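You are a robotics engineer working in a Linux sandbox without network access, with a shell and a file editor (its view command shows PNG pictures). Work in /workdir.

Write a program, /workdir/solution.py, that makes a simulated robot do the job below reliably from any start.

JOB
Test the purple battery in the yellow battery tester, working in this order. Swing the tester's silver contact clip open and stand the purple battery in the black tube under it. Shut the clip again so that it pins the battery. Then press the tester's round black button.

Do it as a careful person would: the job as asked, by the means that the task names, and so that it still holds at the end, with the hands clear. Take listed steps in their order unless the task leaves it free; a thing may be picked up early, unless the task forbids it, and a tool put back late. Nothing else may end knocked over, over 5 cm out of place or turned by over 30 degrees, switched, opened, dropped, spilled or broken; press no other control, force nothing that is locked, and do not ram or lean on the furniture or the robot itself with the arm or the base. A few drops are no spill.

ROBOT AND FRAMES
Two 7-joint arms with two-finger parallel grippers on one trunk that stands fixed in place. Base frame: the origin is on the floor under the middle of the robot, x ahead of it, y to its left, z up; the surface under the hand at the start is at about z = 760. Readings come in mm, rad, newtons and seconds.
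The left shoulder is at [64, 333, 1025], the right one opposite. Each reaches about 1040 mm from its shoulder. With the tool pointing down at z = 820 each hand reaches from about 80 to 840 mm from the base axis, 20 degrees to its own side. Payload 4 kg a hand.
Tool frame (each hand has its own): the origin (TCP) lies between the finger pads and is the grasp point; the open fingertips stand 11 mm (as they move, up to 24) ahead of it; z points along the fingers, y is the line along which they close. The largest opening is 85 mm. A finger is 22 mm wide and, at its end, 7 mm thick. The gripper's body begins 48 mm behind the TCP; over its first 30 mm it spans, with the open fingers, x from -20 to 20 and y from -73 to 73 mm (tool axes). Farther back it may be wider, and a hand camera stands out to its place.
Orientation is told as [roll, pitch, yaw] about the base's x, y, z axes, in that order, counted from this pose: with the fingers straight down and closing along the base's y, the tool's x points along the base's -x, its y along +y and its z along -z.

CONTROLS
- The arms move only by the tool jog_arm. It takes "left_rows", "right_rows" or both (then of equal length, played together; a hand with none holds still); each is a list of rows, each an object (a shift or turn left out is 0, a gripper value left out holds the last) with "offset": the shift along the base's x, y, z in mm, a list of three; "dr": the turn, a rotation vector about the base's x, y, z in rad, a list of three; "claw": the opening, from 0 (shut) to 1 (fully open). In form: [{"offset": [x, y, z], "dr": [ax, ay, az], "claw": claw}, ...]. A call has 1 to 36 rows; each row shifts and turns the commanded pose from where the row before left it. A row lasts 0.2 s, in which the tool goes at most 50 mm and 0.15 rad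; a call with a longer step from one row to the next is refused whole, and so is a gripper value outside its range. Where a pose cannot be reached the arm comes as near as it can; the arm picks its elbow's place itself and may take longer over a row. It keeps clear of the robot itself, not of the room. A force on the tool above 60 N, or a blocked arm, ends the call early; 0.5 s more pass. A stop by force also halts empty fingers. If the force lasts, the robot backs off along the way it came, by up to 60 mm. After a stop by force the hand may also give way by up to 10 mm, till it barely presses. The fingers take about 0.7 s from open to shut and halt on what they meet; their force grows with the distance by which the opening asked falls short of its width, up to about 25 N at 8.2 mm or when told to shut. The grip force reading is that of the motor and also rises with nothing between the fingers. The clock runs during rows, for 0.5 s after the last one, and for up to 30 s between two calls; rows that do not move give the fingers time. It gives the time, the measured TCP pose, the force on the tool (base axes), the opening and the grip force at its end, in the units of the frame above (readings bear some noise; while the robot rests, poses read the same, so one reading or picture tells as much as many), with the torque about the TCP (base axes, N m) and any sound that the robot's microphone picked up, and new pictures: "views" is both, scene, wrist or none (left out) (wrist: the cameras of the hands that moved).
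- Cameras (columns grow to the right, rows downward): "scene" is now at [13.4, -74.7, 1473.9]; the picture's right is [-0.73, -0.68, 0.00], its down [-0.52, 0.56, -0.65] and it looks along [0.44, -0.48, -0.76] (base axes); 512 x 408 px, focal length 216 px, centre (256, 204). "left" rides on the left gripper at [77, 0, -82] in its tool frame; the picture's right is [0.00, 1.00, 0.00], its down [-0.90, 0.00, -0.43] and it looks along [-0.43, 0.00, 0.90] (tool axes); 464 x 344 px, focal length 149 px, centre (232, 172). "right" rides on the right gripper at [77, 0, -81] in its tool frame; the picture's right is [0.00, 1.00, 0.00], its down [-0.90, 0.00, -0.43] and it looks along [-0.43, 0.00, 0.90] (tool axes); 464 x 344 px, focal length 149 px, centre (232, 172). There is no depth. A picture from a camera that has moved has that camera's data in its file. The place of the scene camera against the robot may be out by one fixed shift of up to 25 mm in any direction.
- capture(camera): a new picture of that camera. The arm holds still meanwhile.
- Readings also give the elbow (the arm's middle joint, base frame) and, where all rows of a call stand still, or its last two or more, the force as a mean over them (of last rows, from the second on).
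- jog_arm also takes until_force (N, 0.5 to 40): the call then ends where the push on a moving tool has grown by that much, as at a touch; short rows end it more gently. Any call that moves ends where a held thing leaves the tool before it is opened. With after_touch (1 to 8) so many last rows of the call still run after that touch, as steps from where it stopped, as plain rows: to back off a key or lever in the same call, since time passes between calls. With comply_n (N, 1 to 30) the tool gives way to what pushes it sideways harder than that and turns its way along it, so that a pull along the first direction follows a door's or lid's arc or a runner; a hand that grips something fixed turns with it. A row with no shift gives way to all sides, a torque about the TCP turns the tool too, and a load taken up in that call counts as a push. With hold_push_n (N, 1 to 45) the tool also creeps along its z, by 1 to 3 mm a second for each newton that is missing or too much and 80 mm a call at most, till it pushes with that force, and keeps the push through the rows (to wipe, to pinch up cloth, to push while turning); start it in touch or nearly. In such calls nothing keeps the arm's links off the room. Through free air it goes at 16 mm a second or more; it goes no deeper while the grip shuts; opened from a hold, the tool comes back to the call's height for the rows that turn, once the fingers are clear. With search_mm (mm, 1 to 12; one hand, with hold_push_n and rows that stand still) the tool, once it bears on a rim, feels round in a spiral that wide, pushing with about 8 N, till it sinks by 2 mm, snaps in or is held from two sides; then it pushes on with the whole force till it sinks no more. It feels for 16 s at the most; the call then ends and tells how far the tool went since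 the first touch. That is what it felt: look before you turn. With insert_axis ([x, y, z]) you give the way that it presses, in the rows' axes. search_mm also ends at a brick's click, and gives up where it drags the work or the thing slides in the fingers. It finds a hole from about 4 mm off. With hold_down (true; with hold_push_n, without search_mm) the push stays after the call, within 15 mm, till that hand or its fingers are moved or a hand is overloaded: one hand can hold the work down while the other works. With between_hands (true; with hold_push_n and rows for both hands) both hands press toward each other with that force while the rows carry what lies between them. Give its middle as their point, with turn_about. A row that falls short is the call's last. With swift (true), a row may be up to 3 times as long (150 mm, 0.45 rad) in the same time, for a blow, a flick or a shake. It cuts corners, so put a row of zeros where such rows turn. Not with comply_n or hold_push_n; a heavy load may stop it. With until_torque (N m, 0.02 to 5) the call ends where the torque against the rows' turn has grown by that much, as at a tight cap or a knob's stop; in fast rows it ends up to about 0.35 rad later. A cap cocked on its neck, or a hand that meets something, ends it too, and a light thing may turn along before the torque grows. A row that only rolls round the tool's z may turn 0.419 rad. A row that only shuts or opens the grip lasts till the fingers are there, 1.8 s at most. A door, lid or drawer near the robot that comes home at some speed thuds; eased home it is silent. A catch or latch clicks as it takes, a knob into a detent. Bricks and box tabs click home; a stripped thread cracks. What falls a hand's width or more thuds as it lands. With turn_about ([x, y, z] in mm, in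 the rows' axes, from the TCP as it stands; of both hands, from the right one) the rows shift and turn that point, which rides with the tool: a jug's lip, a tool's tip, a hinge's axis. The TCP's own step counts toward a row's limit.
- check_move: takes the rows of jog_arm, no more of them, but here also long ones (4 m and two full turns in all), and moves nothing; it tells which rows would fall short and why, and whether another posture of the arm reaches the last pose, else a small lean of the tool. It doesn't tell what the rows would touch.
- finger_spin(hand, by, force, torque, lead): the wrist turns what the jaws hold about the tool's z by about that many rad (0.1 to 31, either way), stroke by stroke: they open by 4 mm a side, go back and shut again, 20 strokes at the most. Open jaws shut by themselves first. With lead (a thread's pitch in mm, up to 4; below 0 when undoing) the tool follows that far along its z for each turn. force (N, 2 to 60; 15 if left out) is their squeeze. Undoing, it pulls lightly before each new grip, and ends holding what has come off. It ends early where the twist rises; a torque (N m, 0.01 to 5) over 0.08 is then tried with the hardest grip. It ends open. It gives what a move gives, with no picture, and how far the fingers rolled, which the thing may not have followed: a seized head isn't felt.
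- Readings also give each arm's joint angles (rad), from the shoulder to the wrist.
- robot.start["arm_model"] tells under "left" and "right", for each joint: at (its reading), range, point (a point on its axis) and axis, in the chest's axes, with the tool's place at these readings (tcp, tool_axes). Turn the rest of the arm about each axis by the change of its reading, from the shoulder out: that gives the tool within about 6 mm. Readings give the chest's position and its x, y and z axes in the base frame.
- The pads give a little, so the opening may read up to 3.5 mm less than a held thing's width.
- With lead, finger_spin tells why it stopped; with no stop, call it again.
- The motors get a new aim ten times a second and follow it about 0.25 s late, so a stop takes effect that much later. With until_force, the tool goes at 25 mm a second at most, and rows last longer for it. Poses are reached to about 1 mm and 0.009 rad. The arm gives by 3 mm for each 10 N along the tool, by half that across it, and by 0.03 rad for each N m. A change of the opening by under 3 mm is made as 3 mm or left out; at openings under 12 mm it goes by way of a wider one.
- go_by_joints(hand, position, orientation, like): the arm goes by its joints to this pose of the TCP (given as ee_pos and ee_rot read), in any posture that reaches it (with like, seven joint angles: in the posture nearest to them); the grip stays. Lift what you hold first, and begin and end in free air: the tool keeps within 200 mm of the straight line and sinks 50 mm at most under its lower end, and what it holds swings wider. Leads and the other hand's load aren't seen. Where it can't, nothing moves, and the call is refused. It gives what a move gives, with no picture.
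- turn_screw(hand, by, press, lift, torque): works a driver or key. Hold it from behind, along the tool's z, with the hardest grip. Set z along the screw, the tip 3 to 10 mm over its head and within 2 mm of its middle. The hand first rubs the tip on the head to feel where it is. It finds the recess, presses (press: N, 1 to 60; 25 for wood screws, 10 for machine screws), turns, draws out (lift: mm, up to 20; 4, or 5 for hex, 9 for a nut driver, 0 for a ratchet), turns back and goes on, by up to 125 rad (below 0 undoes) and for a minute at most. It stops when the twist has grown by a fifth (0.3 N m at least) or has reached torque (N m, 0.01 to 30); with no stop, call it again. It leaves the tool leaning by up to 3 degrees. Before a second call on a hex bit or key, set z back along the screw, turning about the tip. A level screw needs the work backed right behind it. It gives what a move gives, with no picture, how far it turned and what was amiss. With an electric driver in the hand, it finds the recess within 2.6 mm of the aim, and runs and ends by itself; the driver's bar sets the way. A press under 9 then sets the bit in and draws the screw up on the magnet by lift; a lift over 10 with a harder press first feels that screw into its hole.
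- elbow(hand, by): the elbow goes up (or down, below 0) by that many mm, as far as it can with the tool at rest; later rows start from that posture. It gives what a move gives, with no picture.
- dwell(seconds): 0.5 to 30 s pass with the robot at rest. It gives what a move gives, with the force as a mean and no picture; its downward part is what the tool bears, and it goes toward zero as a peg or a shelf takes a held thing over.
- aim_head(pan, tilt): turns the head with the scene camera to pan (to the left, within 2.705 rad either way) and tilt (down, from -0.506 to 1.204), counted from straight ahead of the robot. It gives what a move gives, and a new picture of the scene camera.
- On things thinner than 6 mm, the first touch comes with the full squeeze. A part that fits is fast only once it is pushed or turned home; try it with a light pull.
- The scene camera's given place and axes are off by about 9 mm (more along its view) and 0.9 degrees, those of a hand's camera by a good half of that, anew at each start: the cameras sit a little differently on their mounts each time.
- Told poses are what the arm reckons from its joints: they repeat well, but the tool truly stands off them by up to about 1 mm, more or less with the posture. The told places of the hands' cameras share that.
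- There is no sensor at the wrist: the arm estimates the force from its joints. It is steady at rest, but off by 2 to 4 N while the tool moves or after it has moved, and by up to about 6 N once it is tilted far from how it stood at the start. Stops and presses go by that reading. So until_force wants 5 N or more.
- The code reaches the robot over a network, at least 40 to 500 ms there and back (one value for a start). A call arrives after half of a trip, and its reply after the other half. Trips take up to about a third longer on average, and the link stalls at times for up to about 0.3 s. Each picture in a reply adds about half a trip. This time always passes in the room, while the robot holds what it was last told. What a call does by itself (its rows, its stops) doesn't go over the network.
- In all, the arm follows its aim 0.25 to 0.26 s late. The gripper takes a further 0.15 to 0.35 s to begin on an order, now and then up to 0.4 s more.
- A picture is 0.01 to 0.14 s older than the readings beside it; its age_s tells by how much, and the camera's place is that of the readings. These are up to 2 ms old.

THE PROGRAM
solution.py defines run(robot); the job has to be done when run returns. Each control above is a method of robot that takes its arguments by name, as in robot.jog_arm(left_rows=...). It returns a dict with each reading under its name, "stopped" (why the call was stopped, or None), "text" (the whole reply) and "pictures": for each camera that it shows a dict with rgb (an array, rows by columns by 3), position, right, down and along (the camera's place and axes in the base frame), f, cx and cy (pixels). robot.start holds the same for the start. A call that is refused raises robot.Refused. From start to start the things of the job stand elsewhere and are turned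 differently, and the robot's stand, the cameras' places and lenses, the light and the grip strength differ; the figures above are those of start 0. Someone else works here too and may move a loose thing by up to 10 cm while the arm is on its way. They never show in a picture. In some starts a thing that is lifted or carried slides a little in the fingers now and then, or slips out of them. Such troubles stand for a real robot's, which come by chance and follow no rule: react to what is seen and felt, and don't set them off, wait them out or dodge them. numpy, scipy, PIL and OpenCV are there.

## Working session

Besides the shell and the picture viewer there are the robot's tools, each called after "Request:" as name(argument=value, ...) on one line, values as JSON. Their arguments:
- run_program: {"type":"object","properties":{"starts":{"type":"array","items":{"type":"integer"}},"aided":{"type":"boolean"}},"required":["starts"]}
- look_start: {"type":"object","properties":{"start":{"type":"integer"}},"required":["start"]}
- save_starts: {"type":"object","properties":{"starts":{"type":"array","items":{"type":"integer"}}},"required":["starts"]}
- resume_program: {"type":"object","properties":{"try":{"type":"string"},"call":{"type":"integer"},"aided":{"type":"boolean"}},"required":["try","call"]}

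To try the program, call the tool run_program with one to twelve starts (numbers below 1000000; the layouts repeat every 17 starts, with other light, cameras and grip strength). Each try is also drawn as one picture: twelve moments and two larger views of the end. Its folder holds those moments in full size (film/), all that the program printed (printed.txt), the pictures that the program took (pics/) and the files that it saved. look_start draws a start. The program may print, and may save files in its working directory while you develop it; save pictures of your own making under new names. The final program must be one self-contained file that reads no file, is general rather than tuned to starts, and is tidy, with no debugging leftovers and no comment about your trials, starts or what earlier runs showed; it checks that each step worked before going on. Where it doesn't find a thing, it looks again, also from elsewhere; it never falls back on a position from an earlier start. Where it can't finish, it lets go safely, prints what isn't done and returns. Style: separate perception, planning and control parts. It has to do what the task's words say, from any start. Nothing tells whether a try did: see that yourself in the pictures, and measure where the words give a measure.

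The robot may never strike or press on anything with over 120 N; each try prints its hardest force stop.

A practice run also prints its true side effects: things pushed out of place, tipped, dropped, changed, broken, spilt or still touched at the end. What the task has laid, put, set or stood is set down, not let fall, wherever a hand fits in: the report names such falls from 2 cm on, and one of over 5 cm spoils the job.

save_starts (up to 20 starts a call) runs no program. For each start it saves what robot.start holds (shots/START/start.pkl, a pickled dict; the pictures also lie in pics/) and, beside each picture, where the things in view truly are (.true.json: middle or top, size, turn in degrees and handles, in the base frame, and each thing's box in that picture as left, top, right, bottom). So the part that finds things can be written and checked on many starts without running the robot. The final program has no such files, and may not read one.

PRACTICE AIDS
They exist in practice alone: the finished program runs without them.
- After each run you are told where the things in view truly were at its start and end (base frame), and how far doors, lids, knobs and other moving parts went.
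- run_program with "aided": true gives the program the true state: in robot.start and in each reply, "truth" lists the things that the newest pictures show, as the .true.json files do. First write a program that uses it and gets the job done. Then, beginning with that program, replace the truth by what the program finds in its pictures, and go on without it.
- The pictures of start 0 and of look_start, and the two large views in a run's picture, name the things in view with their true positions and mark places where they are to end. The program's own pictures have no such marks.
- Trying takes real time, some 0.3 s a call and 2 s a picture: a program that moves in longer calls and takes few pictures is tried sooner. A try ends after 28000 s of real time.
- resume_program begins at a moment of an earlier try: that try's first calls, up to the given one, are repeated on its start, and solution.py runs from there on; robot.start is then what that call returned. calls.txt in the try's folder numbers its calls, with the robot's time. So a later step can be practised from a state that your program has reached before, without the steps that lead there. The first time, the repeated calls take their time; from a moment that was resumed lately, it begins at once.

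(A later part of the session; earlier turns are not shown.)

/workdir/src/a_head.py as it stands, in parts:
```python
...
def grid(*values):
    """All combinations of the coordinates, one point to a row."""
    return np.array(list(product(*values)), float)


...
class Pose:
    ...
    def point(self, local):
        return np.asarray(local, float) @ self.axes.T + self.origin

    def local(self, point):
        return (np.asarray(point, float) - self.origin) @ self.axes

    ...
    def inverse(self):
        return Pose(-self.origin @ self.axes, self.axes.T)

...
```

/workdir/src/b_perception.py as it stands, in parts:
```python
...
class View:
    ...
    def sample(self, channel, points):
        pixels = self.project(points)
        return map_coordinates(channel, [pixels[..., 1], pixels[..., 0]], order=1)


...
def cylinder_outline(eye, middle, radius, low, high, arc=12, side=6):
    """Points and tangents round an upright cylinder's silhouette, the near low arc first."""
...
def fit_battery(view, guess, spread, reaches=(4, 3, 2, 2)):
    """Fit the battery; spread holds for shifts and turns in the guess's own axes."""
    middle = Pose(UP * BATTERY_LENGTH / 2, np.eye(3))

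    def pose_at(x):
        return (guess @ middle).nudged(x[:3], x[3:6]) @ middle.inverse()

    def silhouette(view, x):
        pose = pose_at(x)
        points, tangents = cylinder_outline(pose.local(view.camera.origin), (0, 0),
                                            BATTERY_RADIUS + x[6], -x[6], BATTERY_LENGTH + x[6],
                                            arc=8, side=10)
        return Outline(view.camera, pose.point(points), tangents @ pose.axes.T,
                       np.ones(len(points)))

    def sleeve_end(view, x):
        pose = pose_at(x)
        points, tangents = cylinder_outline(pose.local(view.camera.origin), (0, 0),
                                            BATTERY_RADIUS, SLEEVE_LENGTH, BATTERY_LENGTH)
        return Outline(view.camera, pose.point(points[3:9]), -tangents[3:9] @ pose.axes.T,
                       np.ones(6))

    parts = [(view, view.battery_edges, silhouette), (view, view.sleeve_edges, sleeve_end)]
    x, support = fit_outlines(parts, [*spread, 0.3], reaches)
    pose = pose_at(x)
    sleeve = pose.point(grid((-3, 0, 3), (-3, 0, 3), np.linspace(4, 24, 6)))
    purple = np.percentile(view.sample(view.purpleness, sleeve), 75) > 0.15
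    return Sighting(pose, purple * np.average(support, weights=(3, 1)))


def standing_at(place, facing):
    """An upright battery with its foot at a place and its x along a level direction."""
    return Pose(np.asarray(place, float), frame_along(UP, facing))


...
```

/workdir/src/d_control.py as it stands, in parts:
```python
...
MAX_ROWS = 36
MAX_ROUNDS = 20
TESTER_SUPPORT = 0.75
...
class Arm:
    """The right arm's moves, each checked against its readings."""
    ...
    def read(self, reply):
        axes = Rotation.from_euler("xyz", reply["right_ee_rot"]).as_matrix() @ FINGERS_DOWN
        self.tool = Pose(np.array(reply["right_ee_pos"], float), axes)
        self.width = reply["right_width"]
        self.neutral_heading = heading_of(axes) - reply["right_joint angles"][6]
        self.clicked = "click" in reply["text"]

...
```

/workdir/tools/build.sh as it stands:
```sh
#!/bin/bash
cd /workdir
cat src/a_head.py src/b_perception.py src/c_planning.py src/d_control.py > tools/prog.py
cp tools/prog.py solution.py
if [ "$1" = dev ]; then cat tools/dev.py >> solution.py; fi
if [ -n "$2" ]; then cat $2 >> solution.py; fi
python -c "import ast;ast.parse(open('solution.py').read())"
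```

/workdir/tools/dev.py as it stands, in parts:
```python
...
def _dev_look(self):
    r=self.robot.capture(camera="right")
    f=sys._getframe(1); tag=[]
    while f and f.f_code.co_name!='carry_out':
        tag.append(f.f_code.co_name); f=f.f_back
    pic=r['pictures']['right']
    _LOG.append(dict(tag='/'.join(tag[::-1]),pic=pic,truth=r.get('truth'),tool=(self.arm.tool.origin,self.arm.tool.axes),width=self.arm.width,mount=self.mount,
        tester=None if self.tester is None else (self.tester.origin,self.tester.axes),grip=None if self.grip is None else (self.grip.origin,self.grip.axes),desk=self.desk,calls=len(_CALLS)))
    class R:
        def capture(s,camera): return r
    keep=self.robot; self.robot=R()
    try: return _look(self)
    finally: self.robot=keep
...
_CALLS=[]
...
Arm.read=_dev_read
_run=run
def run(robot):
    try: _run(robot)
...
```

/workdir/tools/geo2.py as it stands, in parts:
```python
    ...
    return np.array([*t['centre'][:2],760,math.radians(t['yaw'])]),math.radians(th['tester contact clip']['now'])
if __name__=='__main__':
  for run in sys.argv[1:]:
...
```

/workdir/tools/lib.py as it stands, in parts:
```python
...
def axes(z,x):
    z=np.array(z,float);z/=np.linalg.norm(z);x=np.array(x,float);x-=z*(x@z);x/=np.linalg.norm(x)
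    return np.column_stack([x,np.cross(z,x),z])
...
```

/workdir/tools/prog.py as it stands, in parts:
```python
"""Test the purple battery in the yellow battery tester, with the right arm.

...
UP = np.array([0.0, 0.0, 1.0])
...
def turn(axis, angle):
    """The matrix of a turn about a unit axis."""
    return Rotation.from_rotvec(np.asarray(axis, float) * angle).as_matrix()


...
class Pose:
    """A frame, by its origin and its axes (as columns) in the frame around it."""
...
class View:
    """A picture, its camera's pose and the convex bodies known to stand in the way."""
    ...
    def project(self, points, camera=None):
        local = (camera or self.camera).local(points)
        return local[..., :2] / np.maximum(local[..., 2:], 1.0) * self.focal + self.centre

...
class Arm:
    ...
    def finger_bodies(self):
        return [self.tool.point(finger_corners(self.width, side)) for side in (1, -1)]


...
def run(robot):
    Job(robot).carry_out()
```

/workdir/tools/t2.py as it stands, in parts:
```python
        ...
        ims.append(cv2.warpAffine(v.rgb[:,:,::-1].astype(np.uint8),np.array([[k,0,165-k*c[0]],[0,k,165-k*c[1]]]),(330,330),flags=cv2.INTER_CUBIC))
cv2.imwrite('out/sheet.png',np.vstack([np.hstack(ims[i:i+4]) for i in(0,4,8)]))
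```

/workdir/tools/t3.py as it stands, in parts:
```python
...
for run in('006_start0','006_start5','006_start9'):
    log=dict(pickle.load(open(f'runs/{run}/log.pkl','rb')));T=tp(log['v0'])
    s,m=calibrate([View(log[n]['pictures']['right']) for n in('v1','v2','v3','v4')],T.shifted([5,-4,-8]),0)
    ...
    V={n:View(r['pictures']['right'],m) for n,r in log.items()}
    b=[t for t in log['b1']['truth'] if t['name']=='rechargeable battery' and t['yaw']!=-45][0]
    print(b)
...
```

```bash
cd /workdir && export OMP_NUM_THREADS=1 OPENBLAS_NUM_THREADS=1 && cat > tools/L.py <<'E'
import sys,pickle,glob;sys.path.insert(0,'/workdir/tools')
from prog import *
import prog
np.set_printoptions(suppress=True,precision=2,linewidth=200)
def load(run):
    d=glob.glob(f'/workdir/runs/{run}*')[0] if not run.startswith('/') else run
    return pickle.load(open(d+'/log.pkl','rb'))
class FA(Arm):
    def __init__(s,e): s.tool=Pose(*e['tool']); s.width=e['width']
def view(e,mount=None): return View(e['pic'],e['mount'] if mount is None else mount,FA(e).finger_bodies())
def true_tester(e):
    t=[t for t in e['truth'] or [] if t['name']=='battery tester']
    return Pose(np.array([*t[0]['centre'][:2],760.]),turn(UP,math.radians(t[0]['yaw']))) if t else None
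def true_bat(e):
    b=[t for t in e['truth'] or [] if t['name']=='rechargeable battery' and (t['yaw']!=-45.0 or t['tilt']!=0)]
    return b[0] if b else None
def tile(e,label='',sc=1.0,at=None,half=None,draw=None,blockers=False):
    v=view(e); im=np.ascontiguousarray(e['pic']['rgb'][:,:,::-1])
    if at is None: M=np.array([[sc,0,(sc-1)/2],[0,sc,(sc-1)/2]]); size=(int(im.shape[1]*sc),int(im.shape[0]*sc))
    else:
        c=v.project(np.asarray(at,float)); S=int(2*half*sc); M=np.array([[sc,0,S/2-sc*c[0]],[0,sc,S/2-sc*c[1]]]); size=(S,S)
    im=cv2.warpAffine(im,M,size,flags=cv2.INTER_CUBIC)
    f=lambda P:(v.project(P)@M[:,:2].T+M[:,2])
    if blockers:
        for b in v.blockers: cv2.polylines(im,[cv2.convexHull(f(b).astype(np.int32))],True,(0,255,0),1)
    if draw is not None:
        for q in f(draw): cv2.circle(im,(int(round(q[0])),int(round(q[1]))),1,(255,255,0),-1)
    cv2.putText(im,label,(4,16),0,0.5,(0,255,0),2); return im
def sheet(ims,cols,name='out/sheet.png'):
    ims=list(ims)
    while len(ims)%cols: ims.append(np.zeros_like(ims[0]))
    cv2.imwrite('/workdir/'+name,np.vstack([np.hstack(ims[i:i+cols]) for i in range(0,len(ims),cols)]))
def short(t): return '/'.join(x[:9] for x in t.split('/')[:3])
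if __name__=='__main__':
    L,C=load(sys.argv[1]); idx=eval(sys.argv[2]); cols=int(sys.argv[3]); sc=float(sys.argv[4])
    sheet([tile(L[i],f'{i} '+short(L[i]['tag']),sc,blockers=len(sys.argv)>5) for i in idx if i<len(L)],cols)
E
python - <<'E'
import sys;sys.path.insert(0,'tools')
from L import *
L,C=load('009')
for i,e in enumerate(L[:18]): print(i,e['tag'],e['tool'][0],e['width'])
for c in C[:34]: print(c['tag'][-40:],c['clock'],c['right_ee_pos'],c['right_ft_force'],c['right_width'],c['stopped'])
E
python tools/L.py 009 "range(7,16)" 3 1 b
```

```text
0 inspect/find_tester/views_all_round [ 401.7 -581.4 1004.7] 85.3
1 inspect/calibrate_camera/look_from [ 358.3 -502.1  913. ] 85.3
2 inspect/calibrate_camera/look_from [ 380.7 -516.3  912.8] 85.3
3 inspect/calibrate_camera/look_from [ 412.9 -462.9  895.5] 85.3
4 inspect/calibrate_camera/look_from [ 343.8 -533.7  905.4] 85.3
5 inspect/look_at_tester/look_from [ 405.8 -465.7  896.9] 85.3
6 inspect/look_at_tester/look_from [ 336.4 -538.5  905.8] 85.3
7 open_clip/swing_clip/approach [ 338.8 -498.4  936.4] 30.3
8 open_clip/swing_clip/approach [ 338.6 -499.3  884.1] 30.3
9 open_clip/swing_clip/approach [ 338.  -499.5  858.7] 30.3
10 inspect/look_at_tester/look_from [ 406.4 -466.4  896.6] 85.3
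11 inspect/look_at_tester/look_from [ 337.4 -538.7  906.4] 85.3
12 load_battery/pick_battery/find_battery/look_from [ 291.6 -462.7  920.9] 85.3
13 load_battery/pick_battery/follow_battery [ 318.1 -435.8  908.6] 29.9
14 load_battery/pick_battery/follow_battery [ 318.3 -436.2  846.1] 29.9
15 load_battery/pick_battery/follow_battery [ 316.3 -435.4  813.7] 29.9
16 inspect/look_at_tester/look_from [ 405.6 -466.9  896.6] 85.3
17 inspect/look_at_tester/look_from [ 337.4 -540.2  906.7] 85.3
__init__/__init__ 0.0 [401.9, -581.3, 1004.8] [0.0, 0.0, 0.0] 85.3 None
inspect/set_opening/play 0.9 [401.7, -581.4, 1004.7] [0.1, 0.1, -0.1] 85.3 None
camera/look_from/travel/travel/move/play 2.8 [358.3, -502.1, 913.0] [-0.8, 0.1, 0.2] 85.3 None
camera/look_from/travel/travel/move/play 7.8 [380.7, -516.3, 912.8] [0.2, 0.1, -0.1] 85.3 None
camera/look_from/travel/travel/move/play 11.4 [412.9, -462.9, 895.5] [-0.5, 0.6, -1.0] 85.3 None
camera/look_from/travel/travel/move/play 14.1 [343.8, -533.7, 905.4] [0.0, -0.1, 1.8] 85.3 None
tester/look_from/travel/travel/move/play 17.0 [405.8, -465.7, 896.9] [-0.8, -0.4, -1.3] 85.3 None
tester/look_from/travel/travel/move/play 19.8 [336.4, -538.5, 905.8] [0.4, -0.2, 0.5] 85.3 None
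ng_clip/approach/travel/travel/move/play 21.5 [339.4, -498.5, 937.0] [-0.6, -2.5, -0.1] 85.3 None
lip/swing_clip/approach/set_opening/play 23.0 [338.8, -498.4, 936.4] [0.4, -1.5, 0.0] 30.3 None
open_clip/swing_clip/approach/move/play 24.1 [338.6, -499.3, 884.1] [1.3, 0.1, 0.7] 30.3 None
open_clip/swing_clip/approach/move/play 25.7 [338.0, -499.5, 858.7] [-1.0, -0.2, 0.8] 30.3 None
open_clip/swing_clip/set_opening/play 27.2 [337.8, -499.4, 858.8] [-2.0, 0.5, 0.4] 9.9 None
open_clip/swing_clip/swing/play 31.7 [373.8, -463.2, 868.5] [-0.3, 0.9, -3.3] 9.9 None
_clip/swing_clip/let_go/set_opening/play 33.0 [373.6, -463.4, 868.3] [-0.6, 0.7, -1.9] 29.6 None
open_clip/swing_clip/let_go/rise/play 34.2 [373.5, -463.8, 935.8] [0.3, 0.4, -2.6] 29.6 None
inspect/set_opening/play 35.8 [373.4, -463.9, 935.6] [0.5, 0.5, -2.6] 85.3 None
tester/look_from/travel/travel/move/play 37.4 [406.4, -466.4, 896.6] [-0.4, 0.5, 0.5] 85.3 None
tester/look_from/travel/travel/move/play 40.1 [337.4, -538.7, 906.4] [-0.4, -1.3, -0.5] 85.3 None
attery/look_from/travel/travel/move/play 41.9 [291.6, -462.7, 920.9] [0.5, -0.6, 0.3] 85.3 None
ery/pick_battery/travel/travel/move/play 45.0 [318.1, -435.9, 908.8] [0.3, 0.5, -0.7] 85.3 None
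ad_battery/pick_battery/set_opening/play 46.4 [318.1, -435.8, 908.6] [0.2, 0.4, -0.6] 29.9 None
load_battery/pick_battery/move/play 49.6 [318.3, -436.2, 846.1] [-0.2, -0.3, -1.0] 29.9 None
load_battery/pick_battery/move/play 51.7 [316.4, -435.6, 814.4] [0.9, 1.1, 0.0] 29.9 None
load_battery/pick_battery/move/play 52.4 [317.9, -436.2, 813.5] [0.7, 0.5, -0.2] 29.9 None
load_battery/pick_battery/move/play 53.2 [316.3, -435.4, 813.7] [0.5, 0.0, -0.9] 29.9 None
let_go/rise/play 54.8 [316.0, -436.0, 935.9] [-0.4, -0.4, -1.9] 29.9 None
inspect/set_opening/play 56.4 [316.1, -435.9, 935.8] [-0.6, -0.4, -1.6] 85.3 None
tester/look_from/travel/travel/move/play 59.4 [405.6, -466.9, 896.6] [1.2, 0.8, -1.2] 85.3 None
tester/look_from/travel/travel/move/play 62.2 [337.4, -540.2, 906.7] [-1.3, -0.5, 0.4] 85.3 None
attery/look_from/travel/travel/move/play 64.0 [289.0, -464.6, 921.0] [-0.2, -0.2, -1.0] 85.3 None
ery/pick_battery/travel/travel/move/play 67.3 [319.2, -436.2, 908.2] [-0.2, 0.6, 0.8] 85.3 None
ad_battery/pick_battery/set_opening/play 68.8 [318.9, -436.3, 908.0] [0.2, 0.9, -0.3] 29.9 None
let_go/rise/play 69.9 [318.8, -436.7, 936.4] [0.9, -0.5, -2.7] 29.9 None
```

View /workdir/out/sheet.png

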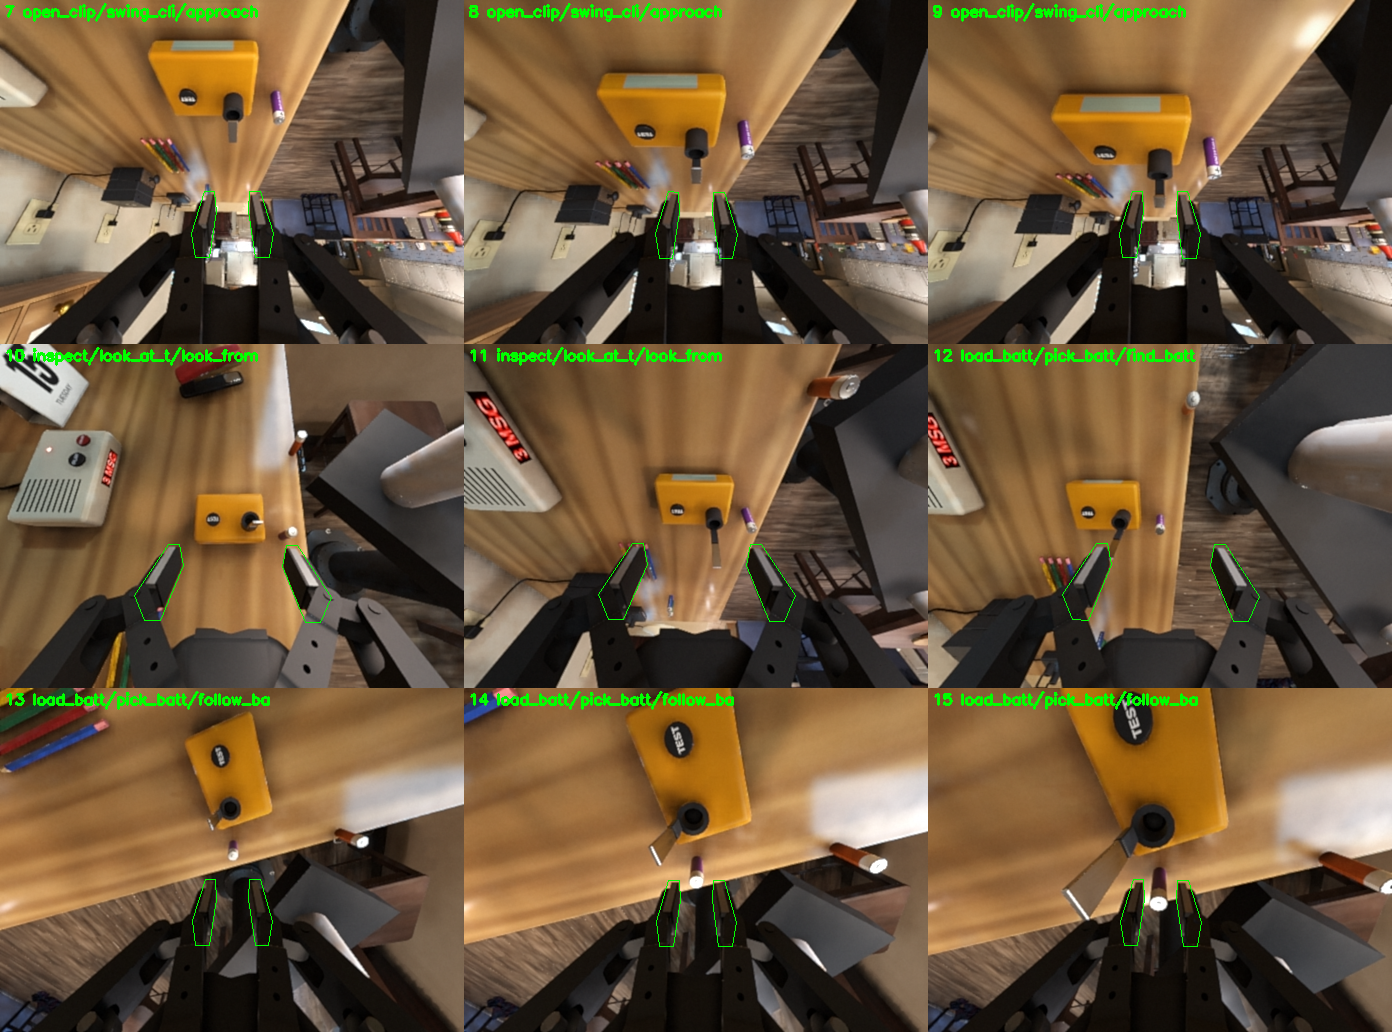

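```bash
cd /workdir && export OMP_NUM_THREADS=1 OPENBLAS_NUM_THREADS=1 && head -c 1500 runs/009_start5/calls.txt; echo; ls runs/009_start5 | head; python - <<'E'
import sys;sys.path.insert(0,'tools')
from L import *
L,C=load('009')
ims=[]
for i,e in enumerate(L):
    if 'follow_battery' in e['tag'] and len(ims)<8:
        b=true_bat(e); G=standing_at((*b['centre'][:2],e['desk']),np.eye(3)[0]); v=view(e)
        f=fit_battery(v,G,(4,4,0,0,0,0))
        sl=f.pose.point(grid((-3, 0, 3), (-3, 0, 3), np.linspace(4, 24, 6)))
        print(i,f.pose.origin-G.origin,f.support,np.percentile(v.sample(v.purpleness,sl),[50,75,90]),np.median([v.sample(v.rgb[...,k],sl) for k in range(3)],axis=1))
        p,_=cylinder_outline(f.pose.local(v.camera.origin),(0,0),7,0,49)
        ims.append(tile(e,str(i),6,b['centre'],28,f.pose.point(p)))
sheet(ims,4)
E
```

```text
1 0.1 s check_move
2 0.1 s check_move
3 0.1 s check_move
4 0.9 s jog_arm
5 0.9 s capture
6 2.8 s jog_arm
7 2.8 s capture
8 7.8 s jog_arm
9 7.8 s capture
10 11.4 s jog_arm
11 11.5 s capture
12 14.1 s jog_arm
13 14.1 s capture
14 17.0 s jog_arm
15 17.0 s capture
16 19.8 s jog_arm
17 19.8 s capture
18 21.5 s jog_arm
19 23.0 s jog_arm
20 23.1 s capture
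21 24.1 s jog_arm
22 24.1 s capture
23 25.7 s jog_arm
24 25.8 s capture
25 27.2 s jog_arm
26 31.7 s jog_arm
27 33.0 s jog_arm
28 34.2 s jog_arm
29 35.8 s jog_arm
30 37.4 s jog_arm
31 37.5 s capture
32 40.1 s jog_arm
33 40.2 s capture
34 41.9 s jog_arm
35 41.9 s capture
36 45.0 s jog_arm
37 46.4 s jog_arm
38 46.4 s capture
39 49.6 s jog_arm
40 49.7 s capture
41 51.7 s jog_arm
42 52.4 s jog_arm
43 53.2 s jog_arm
44 53.2 s capture
45 54.8 s jog_arm
46 56.4 s jog_arm
47 59.4 s jog_arm
48 59.4 s capture
49 62.2 s jog_arm
50 62.3 s capture
51 64.0 s jog_arm
52 64.0 s capture
53 67.3 s jog_arm
54 68.8 s jog_arm
55 68.9 s capture
56 69.9 s jog_arm
57 71.5 s jog_arm
58 74.7 s jog_arm
59 74.7 s capture
60 77.3 s jog_arm
61 77.4 s capture
62 79.1 s jog_arm
63 79.1 s capture
64 82.2 s jog_arm
65 83.8 s jog_arm
66 83.8 s capture
67 84.8 s jog_arm
68 86.4 s jog_arm
69 89.4 s jog_arm
70 89.5 s capture
71 92.4 s jog_arm
72 92.4 s capture
73 94.1 s jog_arm
74 94.2 s capture
75 97.2 s jog_arm
76 98.8 s jog_arm
77 98.8 s capture
78 99.8 s jog_arm
79 101.2 s jog_arm
80 104.2 s jog_arm
81 104.2 s capture
82 106.9 s jog_arm
83 106.9 s capture
84 108.6 s
calls.txt
film
film.png
log.pkl
pics
printed.txt
solution.py
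13 [-0.34 -0.12  0.  ] 0.9375 [0.09 0.16 0.18] [83.9  49.04 63.19]
14 [-0.98  0.    0.  ] 0.6874999999999999 [0.06 0.17 0.2 ] [71.45 35.36 47.14]
15 [-0.7   0.37  0.  ] 0.0 [0.04 0.06 0.15] [52.26 24.06 26.96]
19 [-1.23 -0.03  0.  ] 0.0 [-0.03  0.04  0.09] [87.58 55.14 54.01]
23 [ 0.16 -0.37  0.  ] 0.0 [0.   0.07 0.15] [84.42 43.61 50.79]
27 [ 0.02 -0.14  0.  ] 0.0 [0.01 0.08 0.15] [76.82 48.01 54.26]
31 [-0.56 -0.27  0.  ] 0.0 [0.01 0.1  0.14] [88.64 56.16 61.67]
35 [-1.64 -0.04  0.  ] 0.0 [0.03 0.13 0.21] [101.08  64.87  70.27]
```

View /workdir/out/sheet.png

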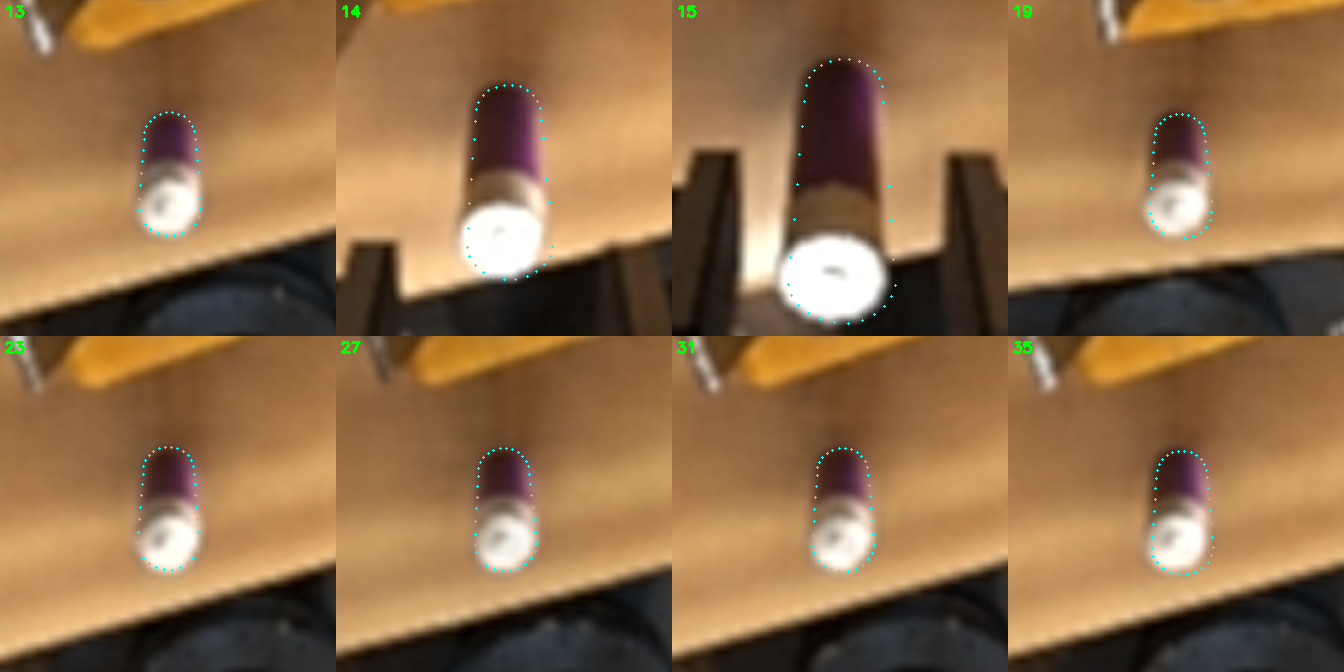

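```bash
cd /workdir && python - <<'E'
p='src/b_perception.py'; s=open(p).read()
s=s.replace("sleeve), 75) > 0.15","sleeve), 75) > 0.0")
open(p,'w').write(s)
p='src/d_control.py'; s=open(p).read()
s=s.replace("MAX_ROUNDS = 20","MAX_ROUNDS = 9")
open(p,'w').write(s)
p='tools/dev.py'; s=open(p).read()
s=s.replace('''_run=run
''','''_play=Arm.play
def _dev_play(self,rows,**o):
    r=_play(self,rows,**o); _CALLS[-1]['rows']=rows; _CALLS[-1]['opts']=o; return r
Arm.play=_dev_play
_run=run
''').replace("tag.append(f.f_code.co_name); f=f.f_back\n    _CALLS","tag+=[f.f_code.co_name]*(f.f_code.co_name not in('play','_dev_play')); f=f.f_back\n    _CALLS")
open(p,'w').write(s)
E
tools/build.sh dev
```

```text
(no output)
```

Request:
run_program(starts=[5], aided=true)

```text
start 5: the program ran to its end; ended at 276 s after 229 calls; force stops 0; side effects: none; picture: runs/010_start5/film.png
truly, at the start (base frame, mm): tester contact clip middle [348.0, -489.0, 840.0], turned to -0.0 degrees (shut 0.0, open 100.0); rechargeable battery middle [318.0, -436.0, 785.0], turned -64.0 degrees; tester well top [350.0, -488.0, 790.0], turned -45.0 degrees; test button middle [383.0, -532.0, 791.0], slid to -0.0 (shut 0.0, open 2.0); battery tester middle [362.0, -517.0, 799.0], turned -45.0 degrees; play button middle [478.0, -760.0, 803.0], slid to -0.0 (shut 0.0, open 2.0); erase button middle [451.0, -787.0, 803.0], slid to -0.0 (shut 0.0, open 2.0); answering machine middle [509.0, -763.0, 781.0], turned -135.0 degrees; rechargeable battery middle [178.0, -532.0, 785.0], turned -45.0 degrees; blunt pencil middle [584.0, -443.0, 764.0], turned -135.0 degrees; blunt pencil middle [596.0, -456.0, 764.0], turned -135.0 degrees; blunt pencil middle [609.0, -469.0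, 764.0], turned -135.0 degrees; blunt pencil middle [622.0, -481.0, 764.0], turned -135.0 degrees; stapler arm middle [171.0, -778.0, 801.0], turned to -0.0 degrees (shut 0.0, open 9.0); stapler middle [170.0, -778.0, 776.0], turned -25.0 degrees; fuses drawer middle [705.0, -798.0, 1099.0], slid to 0.0 (shut 0.0, open 125.0)
truly, at the end (base frame, mm): tester contact clip middle [349.0, -489.0, 841.0], turned to 3.8 degrees (shut 0.0, open 100.0); rechargeable battery middle [349.0, -487.0, 815.0], turned 31.0 degrees; tester well top [350.0, -488.0, 790.0], turned -43.0 degrees; test button middle [385.0, -531.0, 791.0], slid to -0.0 (shut 0.0, open 2.0); battery tester middle [363.0, -518.0, 799.0], turned -43.0 degrees; rechargeable battery middle [178.0, -532.0, 785.0], turned -45.0 degrees; blunt pencil middle [584.0, -443.0, 764.0], turned -135.0 degrees; blunt pencil middle [596.0, -456.0, 764.0], turned -135.0 degrees; blunt pencil middle [609.0, -469.0, 764.0], turned -135.0 degrees; blunt pencil middle [622.0, -481.0, 764.0], turned -135.0 degrees; answering machine middle [509.0, -763.0, 781.0], turned -135.0 degrees; stapler arm middle [171.0, -778.0, 801.0], turned to -0.0 degrees (shut 0.0, open 9.0); stapler middle [170.0, -778.0, 776.0], turned -25.0 degrees; shavings drawer middle [759.0, -476.0, 776.0], slid to 0.0 (shut 0.0, open 50.0); electric pencil sharpener middle [778.0, -495.0, 810.0], turned -135.0 degrees; rechargeable battery middle [697.0, -279.0, 785.0], turned -45.0 degrees
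truly, parts that move: tester contact clip turns from 0 (shut) to 100 (open) degrees: -0 at the start, -0 to 100 on the way, 3.8 at the end; test button slides from 0 (shut) to 2 (open) mm: -0 at the start, -0 to -0 on the way, -0 at the end; play button slides from 0 (shut) to 2 (open) mm: -0 at the start, -0 to -0 on the way, -0 at the end; erase button slides from 0 (shut) to 2 (open) mm: -0 at the start, -0 to -0 on the way, -0 at the end; stapler arm turns from 0 (shut) to 9 (open) degrees: -0 at the start, -0 to -0 on the way, -0 at the end; fuses drawer slides from 0 (shut) to 125 (open) mm: 0 at the start, 0 to 0 on the way, 0 at the end; shavings drawer slides from 0 (shut) to 50 (open) mm: 0 at the start, 0 to 0 on the way, 0 at the end
Next: open the clip.
Next: stand the battery in the tube.
Setback: the battery cannot be made out in the hand.
Next: shut the clip.
Next: press the button.
Setback: the tester is no longer where it was.
Next: press the button.
Setback: the tester is no longer where it was.
Next: press the button.
Setback: the tester is no longer where it was.
Next: press the button.
Setback: the tester is no longer where it was.
Next: press the button.
Setback: the tester is no longer where it was.
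Next: press the button.
Setback: the tester is no longer where it was.
Not done: press the button
```

```bash
cd /workdir && export OMP_NUM_THREADS=1 OPENBLAS_NUM_THREADS=1 && python - <<'E'
import sys;sys.path.insert(0,'tools')
from L import *
L,C=load('010')
for i,e in enumerate(L[:42]):
    if i>=15: print(i,short(e['tag'])+'..'+e['tag'].split('/')[-1],e['tool'][0],e['width'],e['grip'] and e['grip'][0], true_bat(e) and Pose(*e['tool']).local(np.array(true_bat(e)['centre'])-[0,0,25]))
cmd=np.array(C[0]['right_ee_pos'])
for c in C[1:64]:
    if 'turn_about' in c['opts'] or c['stopped']: cmd=np.array(c['right_ee_pos'])
    else: cmd=cmd+sum(np.array(r.get('offset',[0,0,0.])) for r in c['rows'])
    print(c['tag'][-32:],c['clock'],len(c['rows']),sum(np.array(r.get('offset',[0,0,0.])) for r in c['rows']),'err',c['right_ee_pos']-cmd,c['right_ft_force'],(c['stopped'] or '')[-20:])
E
```

```text
15 load_batt/pick_batt/follow_ba..follow_battery [ 317.8 -437.   813.3] 29.9 None [ 0.57  0.65 53.3 ]
16 load_batt/insert_ba/line_up..line_up [ 351.8 -488.2  935.5] 13.9 [-0.1   0.   52.95] [ 0.52  0.82 53.5 ]
17 load_batt/insert_ba/line_up..line_up [ 351.8 -490.5  935.5] 13.9 [-0.26  0.58 53.58] [ 0.3   1.03 53.5 ]
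18 load_batt/insert_ba/line_up..line_up [ 351.  -490.5  936.9] 13.9 [-0.41  0.85 54.35] [ 0.38  0.24 52.9 ]
19 load_batt/insert_ba/line_up..line_up [ 350.3 -491.2  873.9] 13.9 [-0.78  0.27 54.18] [ 1.62  1.07 53.88]
20 load_batt/insert_ba/line_up..line_up [ 349.2 -490.9  873.2] 13.9 [-0.56  0.26 54.84] [ 0.82  0.66 53.2 ]
21 inspect/look_at_t/look_from..look_from [ 408.  -467.2  895.3] 85.3 None [-25.71  27.   116.17]
22 inspect/look_at_t/look_from..look_from [ 338.2 -538.4  906.4] 85.3 None [-12.4   25.87 124.12]
23 shut_clip/swing_cli/approach..approach [ 374.9 -463.6  936.1] 30.3 None [-105.29    1.86  107.1 ]
24 shut_clip/swing_cli/approach..approach [ 376.6 -465.9  895.5] 30.3 None [-71.5    1.86  84.92]
25 shut_clip/swing_cli/approach..approach [ 375.4 -463.6  870.5] 30.3 None [-49.74   2.34  72.4 ]
26 inspect/look_at_t/look_from..look_from [ 407.5 -466.7  896.5] 85.3 None [-26.17  28.33 117.  ]
27 inspect/look_at_t/look_from..look_from [ 337.8 -538.4  906.3] 85.3 None [-12.79  26.45 124.22]
28 press_but/seat_clip/approach..approach [ 346.8 -492.1  935.7] 0.0 None [ -6.24   2.48 145.65]
29 press_but/seat_clip/approach..approach [ 345.6 -492.6  899.5] 0.0 None [ -5.96   1.76 109.52]
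30 press_but/seat_clip/approach..approach [ 346.1 -493.1  874.4] 0.0 None [-6.26  1.48 84.43]
31 press_but/approach..approach [ 385.4 -531.5  935.9] 0.0 None [-57.33  -6.91 145.8 ]
32 press_but/approach..approach [ 385.  -531.   849.2] 0.0 None [-56.53  -6.94  59.1 ]
33 press_but/approach..approach [ 385.2 -531.3  824.3] 0.0 None [-56.82  -6.56  34.31]
34 inspect/find_test/views_all..views_all_round [ 385.4 -531.4  935.6] 84.7 None [-57.37  -6.01 145.49]
35 inspect/look_at_t/look_from..look_from [ 405.9 -465.2  896.2] 84.7 None [-26.14  25.24 116.92]
36 inspect/look_at_t/look_from..look_from [ 338.9 -537.5  906.7] 84.7 None [-11.22  27.07 124.15]
37 press_but/seat_clip/approach..approach [ 346.7 -493.3  935.5] 0.0 None [ -7.45   2.99 145.43]
38 press_but/seat_clip/approach..approach [ 345.9 -492.6  899.6] 0.0 None [ -6.19   1.42 109.6 ]
39 press_but/seat_clip/approach..approach [ 347.4 -493.   875. ] 0.0 None [-5.44  2.99 85.  ]
40 press_but/approach..approach [ 385.5 -531.8  936. ] 0.0 None [-57.61  -8.08 145.85]
41 press_but/approach..approach [ 385.5 -531.8  849.2] 0.0 None [-57.14  -7.23  59.39]
inspect/set_opening 1.2 1 [0. 0. 0.] err [-0.2 -0.1 -0.1] [0.1, 0.2, 0.0] 
era/look_from/travel/travel/move 3.0 4 [-42.92  78.8  -92.07] err [-0.68  0.6  -0.13] [-0.3, -0.7, 0.9] 
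era/look_from/travel/travel/move 8.0 22 [ 22.04 -13.34   0.03] err [-0.21 -0.66 -0.16] [-0.2, -0.2, -0.3] 
era/look_from/travel/travel/move 11.7 15 [ 33.06  52.93 -16.6 ] err [-0.38 -0.29 -0.66] [-0.2, 0.1, -1.0] 
era/look_from/travel/travel/move 14.3 10 [-70.82 -70.38  10.02] err [-1.25 -0.41  0.42] [-0.5, 0.3, -0.2] 
ter/look_from/travel/travel/move 17.2 10 [ 64.52  67.06 -10.05] err [-0.97  0.33  0.07] [0.2, -0.5, -1.8] 
ter/look_from/travel/travel/move 19.9 10 [-70.56 -71.32   9.87] err [-1.41 -0.26 -0.2 ] [0.5, 0.5, 0.7] 
clip/approach/travel/travel/move 21.5 5 [ 2.86 38.81 29.75] err [-0.87  0.23  0.25] [-0.3, -2.0, 0.1] 
/swing_clip/approach/set_opening 23.0 1 [0. 0. 0.] err [-0.87  0.13  0.15] [-0.8, -2.0, -0.1] 
en_clip/swing_clip/approach/move 24.1 2 [ -1.07  -0.46 -51.89] err [-1.41  0.89  0.45] [1.0, 0.6, 1.1] 
en_clip/swing_clip/approach/move 25.9 6 [  1.2   -0.87 -25.29] err [-1.2   0.36  0.14] [-0.6, -0.3, 0.9] 
open_clip/swing_clip/set_opening 27.4 1 [0. 0. 0.] err [-1.2   0.36  0.34] [-0.4, -0.5, 1.2] 
open_clip/swing_clip/swing 31.9 20 [ 0.   0.  -1.2] err [0. 0. 0.] [0.4, 0.6, -2.0] 
ip/swing_clip/let_go/set_opening 33.1 1 [0. 0. 0.] err [-0.1  0.  -1.2] [0.2, -1.2, -2.7] 
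open_clip/swing_clip/let_go/rise 34.2 3 [ 0.    0.   68.75] err [-0.4   0.1  -0.45] [0.4, 0.3, -2.9] 
inspect/set_opening 35.8 1 [0. 0. 0.] err [-0.3   0.   -0.75] [0.6, 0.7, -1.9] 
ter/look_from/travel/travel/move 37.1 4 [ 31.56  -2.37 -39.45] err [ 0.04 -0.13 -0.6 ] [-0.6, 0.0, -0.2] 
ter/look_from/travel/travel/move 39.8 10 [-69.07 -72.42   9.37] err [ 0.21 -0.21 -0.17] [0.6, 0.0, 0.1] 
ery/look_from/travel/travel/move 41.6 5 [-46.53  77.62  14.05] err [-0.67  0.17 -1.02] [-0.1, 0.0, -0.3] 
/pick_battery/travel/travel/move 49.5 36 [ 26.88  25.49 -11.15] err [ 0.35 -1.73 -0.87] [-0.5, -0.6, -0.9] 
/pick_battery/travel/travel/move 50.2 1 [-1.02  1.89 -0.15] err [-0.12 -1.82 -0.42] [-0.9, 0.5, -0.1] 
battery/pick_battery/set_opening 51.6 1 [0. 0. 0.] err [-0.12 -1.82 -0.42] [-0.7, 0.5, -0.2] 
load_battery/pick_battery/move 54.9 13 [  0.76  -1.04 -63.45] err [ 0.92 -1.78 -0.67] [-0.3, 0.8, 0.0] 
load_battery/pick_battery/move 56.9 7 [ -1.18  -0.27 -31.75] err [ 0.7  -1.81 -0.92] [-0.7, -0.3, 0.8] 
battery/pick_battery/set_opening 58.4 1 [0. 0. 0.] err [ 0.7  -1.81 -0.72] [0.0, -0.3, 0.5] Traceback (most recent call last):
  File "<stdin>", line 8, in <module>
KeyError: 'opts'
```

```bash
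cd /workdir && export OMP_NUM_THREADS=1 OPENBLAS_NUM_THREADS=1 && python - <<'E'
import sys;sys.path.insert(0,'tools')
from L import *
L,C=load('010')
ims=[]
for i in range(15,21):
    e=L[i]; v=view(e); tool=Pose(*e['tool']); G=tool@Pose(*L[16]['grip'])
    f=fit_battery(v,G,(1,.7,4,0,.02,0)); g=tool.inverse()@f.pose
    print(i,g.origin,g.axes[:,2],f.support)
    p,_=cylinder_outline(f.pose.local(v.camera.origin),(0,0),7,0,49)
    q,_=cylinder_outline(f.pose.local(v.camera.origin),(0,0),7,37,49)
    ims.append(tile(e,str(i),6,f.pose.point([0,0,15]),37,f.pose.point(np.vstack([p,q[3:9]])),True))
for i in (25,32,33): ims.append(tile(L[i],str(i),2,Pose(*L[i]['tool']).point([0,0,40]),111,None,True))
sheet(ims,3)
E
```

```text
15 [-0.68  0.22 53.45] [ 0. -0. -1.] 0.9791666666666666
16 [-0.26  0.58 53.58] [-0.01  0.   -1.  ] 0.8793859649122807
17 [-0.19  0.8  53.9 ] [-0.01  0.   -1.  ] 0.8458333333333333
18 [-0.31  0.23 53.23] [-0.01  0.   -1.  ] 0.8645833333333334
19 [ 0.21  0.25 53.29] [-0.01  0.   -1.  ] 0.625
20 [ 0.    0.15 53.4 ] [-0.01 -0.   -1.  ] 0.578125
```

View /workdir/out/sheet.png

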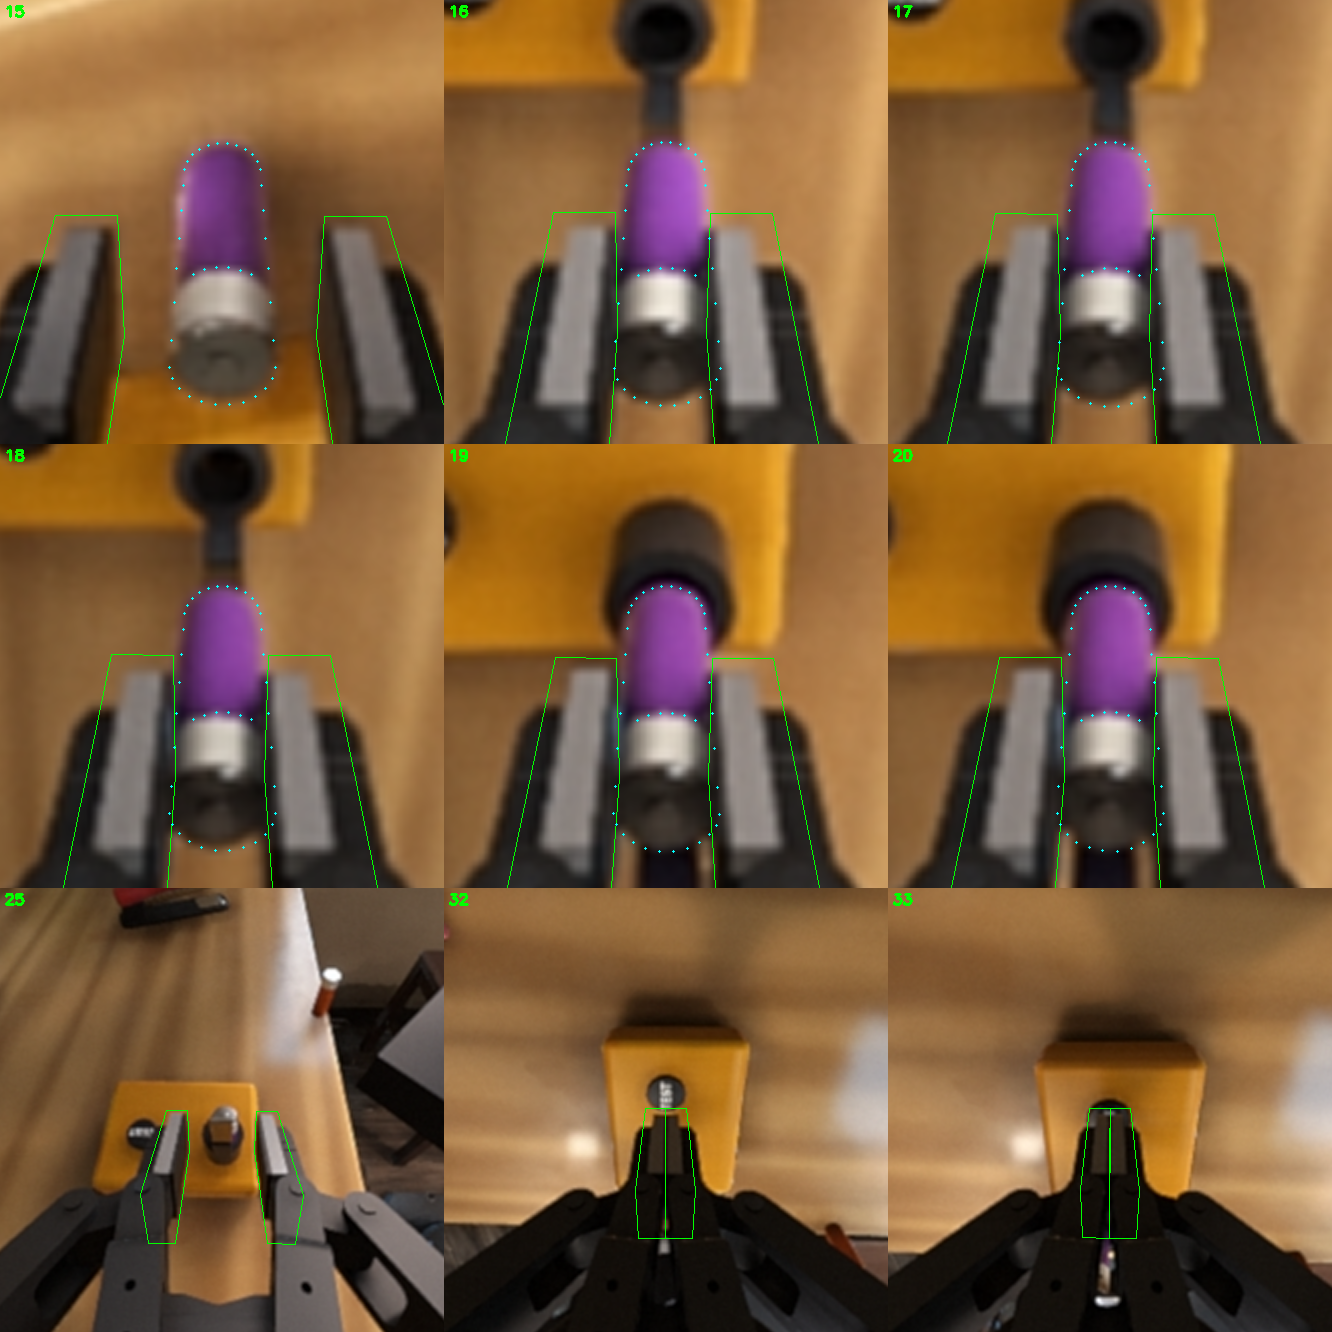

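```bash
cd /workdir && export OMP_NUM_THREADS=1 OPENBLAS_NUM_THREADS=1 && python - <<'E'
import sys;sys.path.insert(0,'tools')
from L import *
L,C=load('010')
E=[];M=[]
for a,c in zip(C,C[1:]):
    if 'opts' not in c or 'turn_about' in c['opts'] or c['stopped'] or a['stopped'] or len(c['rows'])>36: E.append([np.nan]*3);M.append(0);continue
    d=sum(np.array(r.get('offset',[0,0,0.])) for r in c['rows'])
    e=np.array(c['right_ee_pos'])-a['right_ee_pos']-d
    if np.linalg.norm(d)>0: E.append(e);M.append(np.linalg.norm(d))
    elif E: E[-1]=E[-1]+e
    if 0<np.linalg.norm(d)<4: print(c['tag'][-30:],d,e)
E=np.array(E,float);M=np.array(M)
print('std',np.nanstd(E,0),'mean',np.nanmean(E,0),'lag1',np.nanmean(E[1:]*E[:-1],0)/np.nanvar(E,0),'lag2',np.nanmean(E[2:]*E[:-2],0)/np.nanvar(E,0))
for c in C:
    if c['stopped']: print(c['tag'],c['right_ee_pos'],c['right_ft_force'],c['text'][:150]);
E
```

```text
ick_battery/travel/travel/move [-1.02  1.89 -0.15] [-0.48 -0.09  0.45]
ry/insert_battery/line_up/move [-0.72 -1.61  0.63] [0.12 0.61 0.37]
ry/insert_battery/line_up/move [-0.12 -0.61 -0.37] [-0.58 -0.29  0.17]
ry/insert_battery/line_up/move [ 0.58  0.29 -0.17] [ 0.72 -0.69 -0.63]
ry/insert_battery/line_up/move [-0.9   0.12  1.39] [-0.4   0.88  0.31]
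ry/insert_battery/line_up/move [ 0.4  -0.88 -0.31] [ 0.1  -0.12  0.01]
ry/insert_battery/line_up/move [-0.2   0.65 -0.53] [-0.3   0.75  0.83]
ry/insert_battery/line_up/move [ 0.3  -0.75 -0.83] [ 0.8  -0.25 -0.27]
ry/insert_battery/line_up/move [-0.8   0.25  0.27] [-0.9  -0.35 -0.17]
_clip/swing_clip/approach/move [-0.45 -0.5  -0.29] [-0.35 -0.6   0.59]
_clip/swing_clip/approach/move [ 0.35  0.6  -0.59] [ 0.05  0.5  -0.31]
button/seat_clip/approach/move [ 0.11 -0.36  0.75] [-0.21  0.46  0.55]
button/seat_clip/approach/move [ 0.21 -0.46 -0.55] [ 0.99 -0.24  0.45]
press_button/approach/move [ 0.64  0.47 -0.55] [0.16 0.33 0.75]
press_button/approach/move [-0.16 -0.33 -0.75] [ 0.06  0.33 -0.45]
button/seat_clip/approach/move [-0.86 -0.37 -0.05] [0.36 0.57 0.05]
press_button/approach/move [ 0.2   0.6  -0.45] [0.4  0.2  0.85]
press_button/approach/move [-0.4  -0.2  -0.85] [-0.6  -0.7  -0.35]
button/seat_clip/approach/move [ 0.35 -0.75 -0.45] [ 0.55  0.15 -0.65]
button/seat_clip/approach/move [-0.55 -0.15  0.65] [ 0.25 -0.85  0.55]
std [0.46 0.5  0.46] mean [0.01 0.01 0.05] lag1 [-0.48 -0.36 -0.48] lag2 [ 0.07 -0.11 -0.02]
press_button/seat_clip/push [346.1, -492.9, 866.4] [0.3, -0.2, 2.6] clock: 116.6
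left_ee_pos: [376.0, -11.6, 1101.8]
left_ee_rot: [-0.001, -0.002, 0.0]
left_ft_force: [-2.0, 0.8, -0.8]
left_ft_torque: [-0.14, -0.3, 0.0
press_button/seat_clip/push [347.3, -493.2, 866.3] [-0.1, 0.3, 2.2] clock: 145.9
left_ee_pos: [375.9, -11.6, 1101.8]
left_ee_rot: [-0.001, -0.002, 0.0]
left_ft_force: [-1.7, -0.6, -1.6]
left_ft_torque: [0.07, -0.16, 0.
press_button/seat_clip/push [347.5, -493.0, 866.4] [-0.9, -0.7, 1.9] clock: 174.1
left_ee_pos: [376.0, -11.6, 1101.8]
left_ee_rot: [-0.001, -0.002, 0.0]
left_ft_force: [-0.5, 0.4, -1.4]
left_ft_torque: [-0.05, -0.12, -0
press_button/seat_clip/push [346.0, -492.6, 866.4] [0.4, 0.0, 1.5] clock: 205.4
left_ee_pos: [376.0, -11.6, 1101.8]
left_ee_rot: [-0.001, -0.002, 0.0]
left_ft_force: [-2.7, 2.3, -1.7]
left_ft_torque: [-0.28, -0.4, 0.0
press_button/seat_clip/push [346.2, -492.9, 866.5] [-0.1, -0.1, 2.7] clock: 234.6
left_ee_pos: [376.0, -11.6, 1101.8]
left_ee_rot: [-0.001, -0.002, 0.0]
left_ft_force: [-1.2, 3.4, -1.2]
left_ft_torque: [-0.42, -0.15, 0.
press_button/seat_clip/push [345.9, -492.7, 866.3] [-0.1, -0.4, 1.8] clock: 264.0
left_ee_pos: [375.9, -11.6, 1101.8]
left_ee_rot: [-0.001, -0.002, 0.0]
left_ft_force: [0.4, 3.1, 0.1]
left_ft_torque: [-0.33, -0.09, 0.0]
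```

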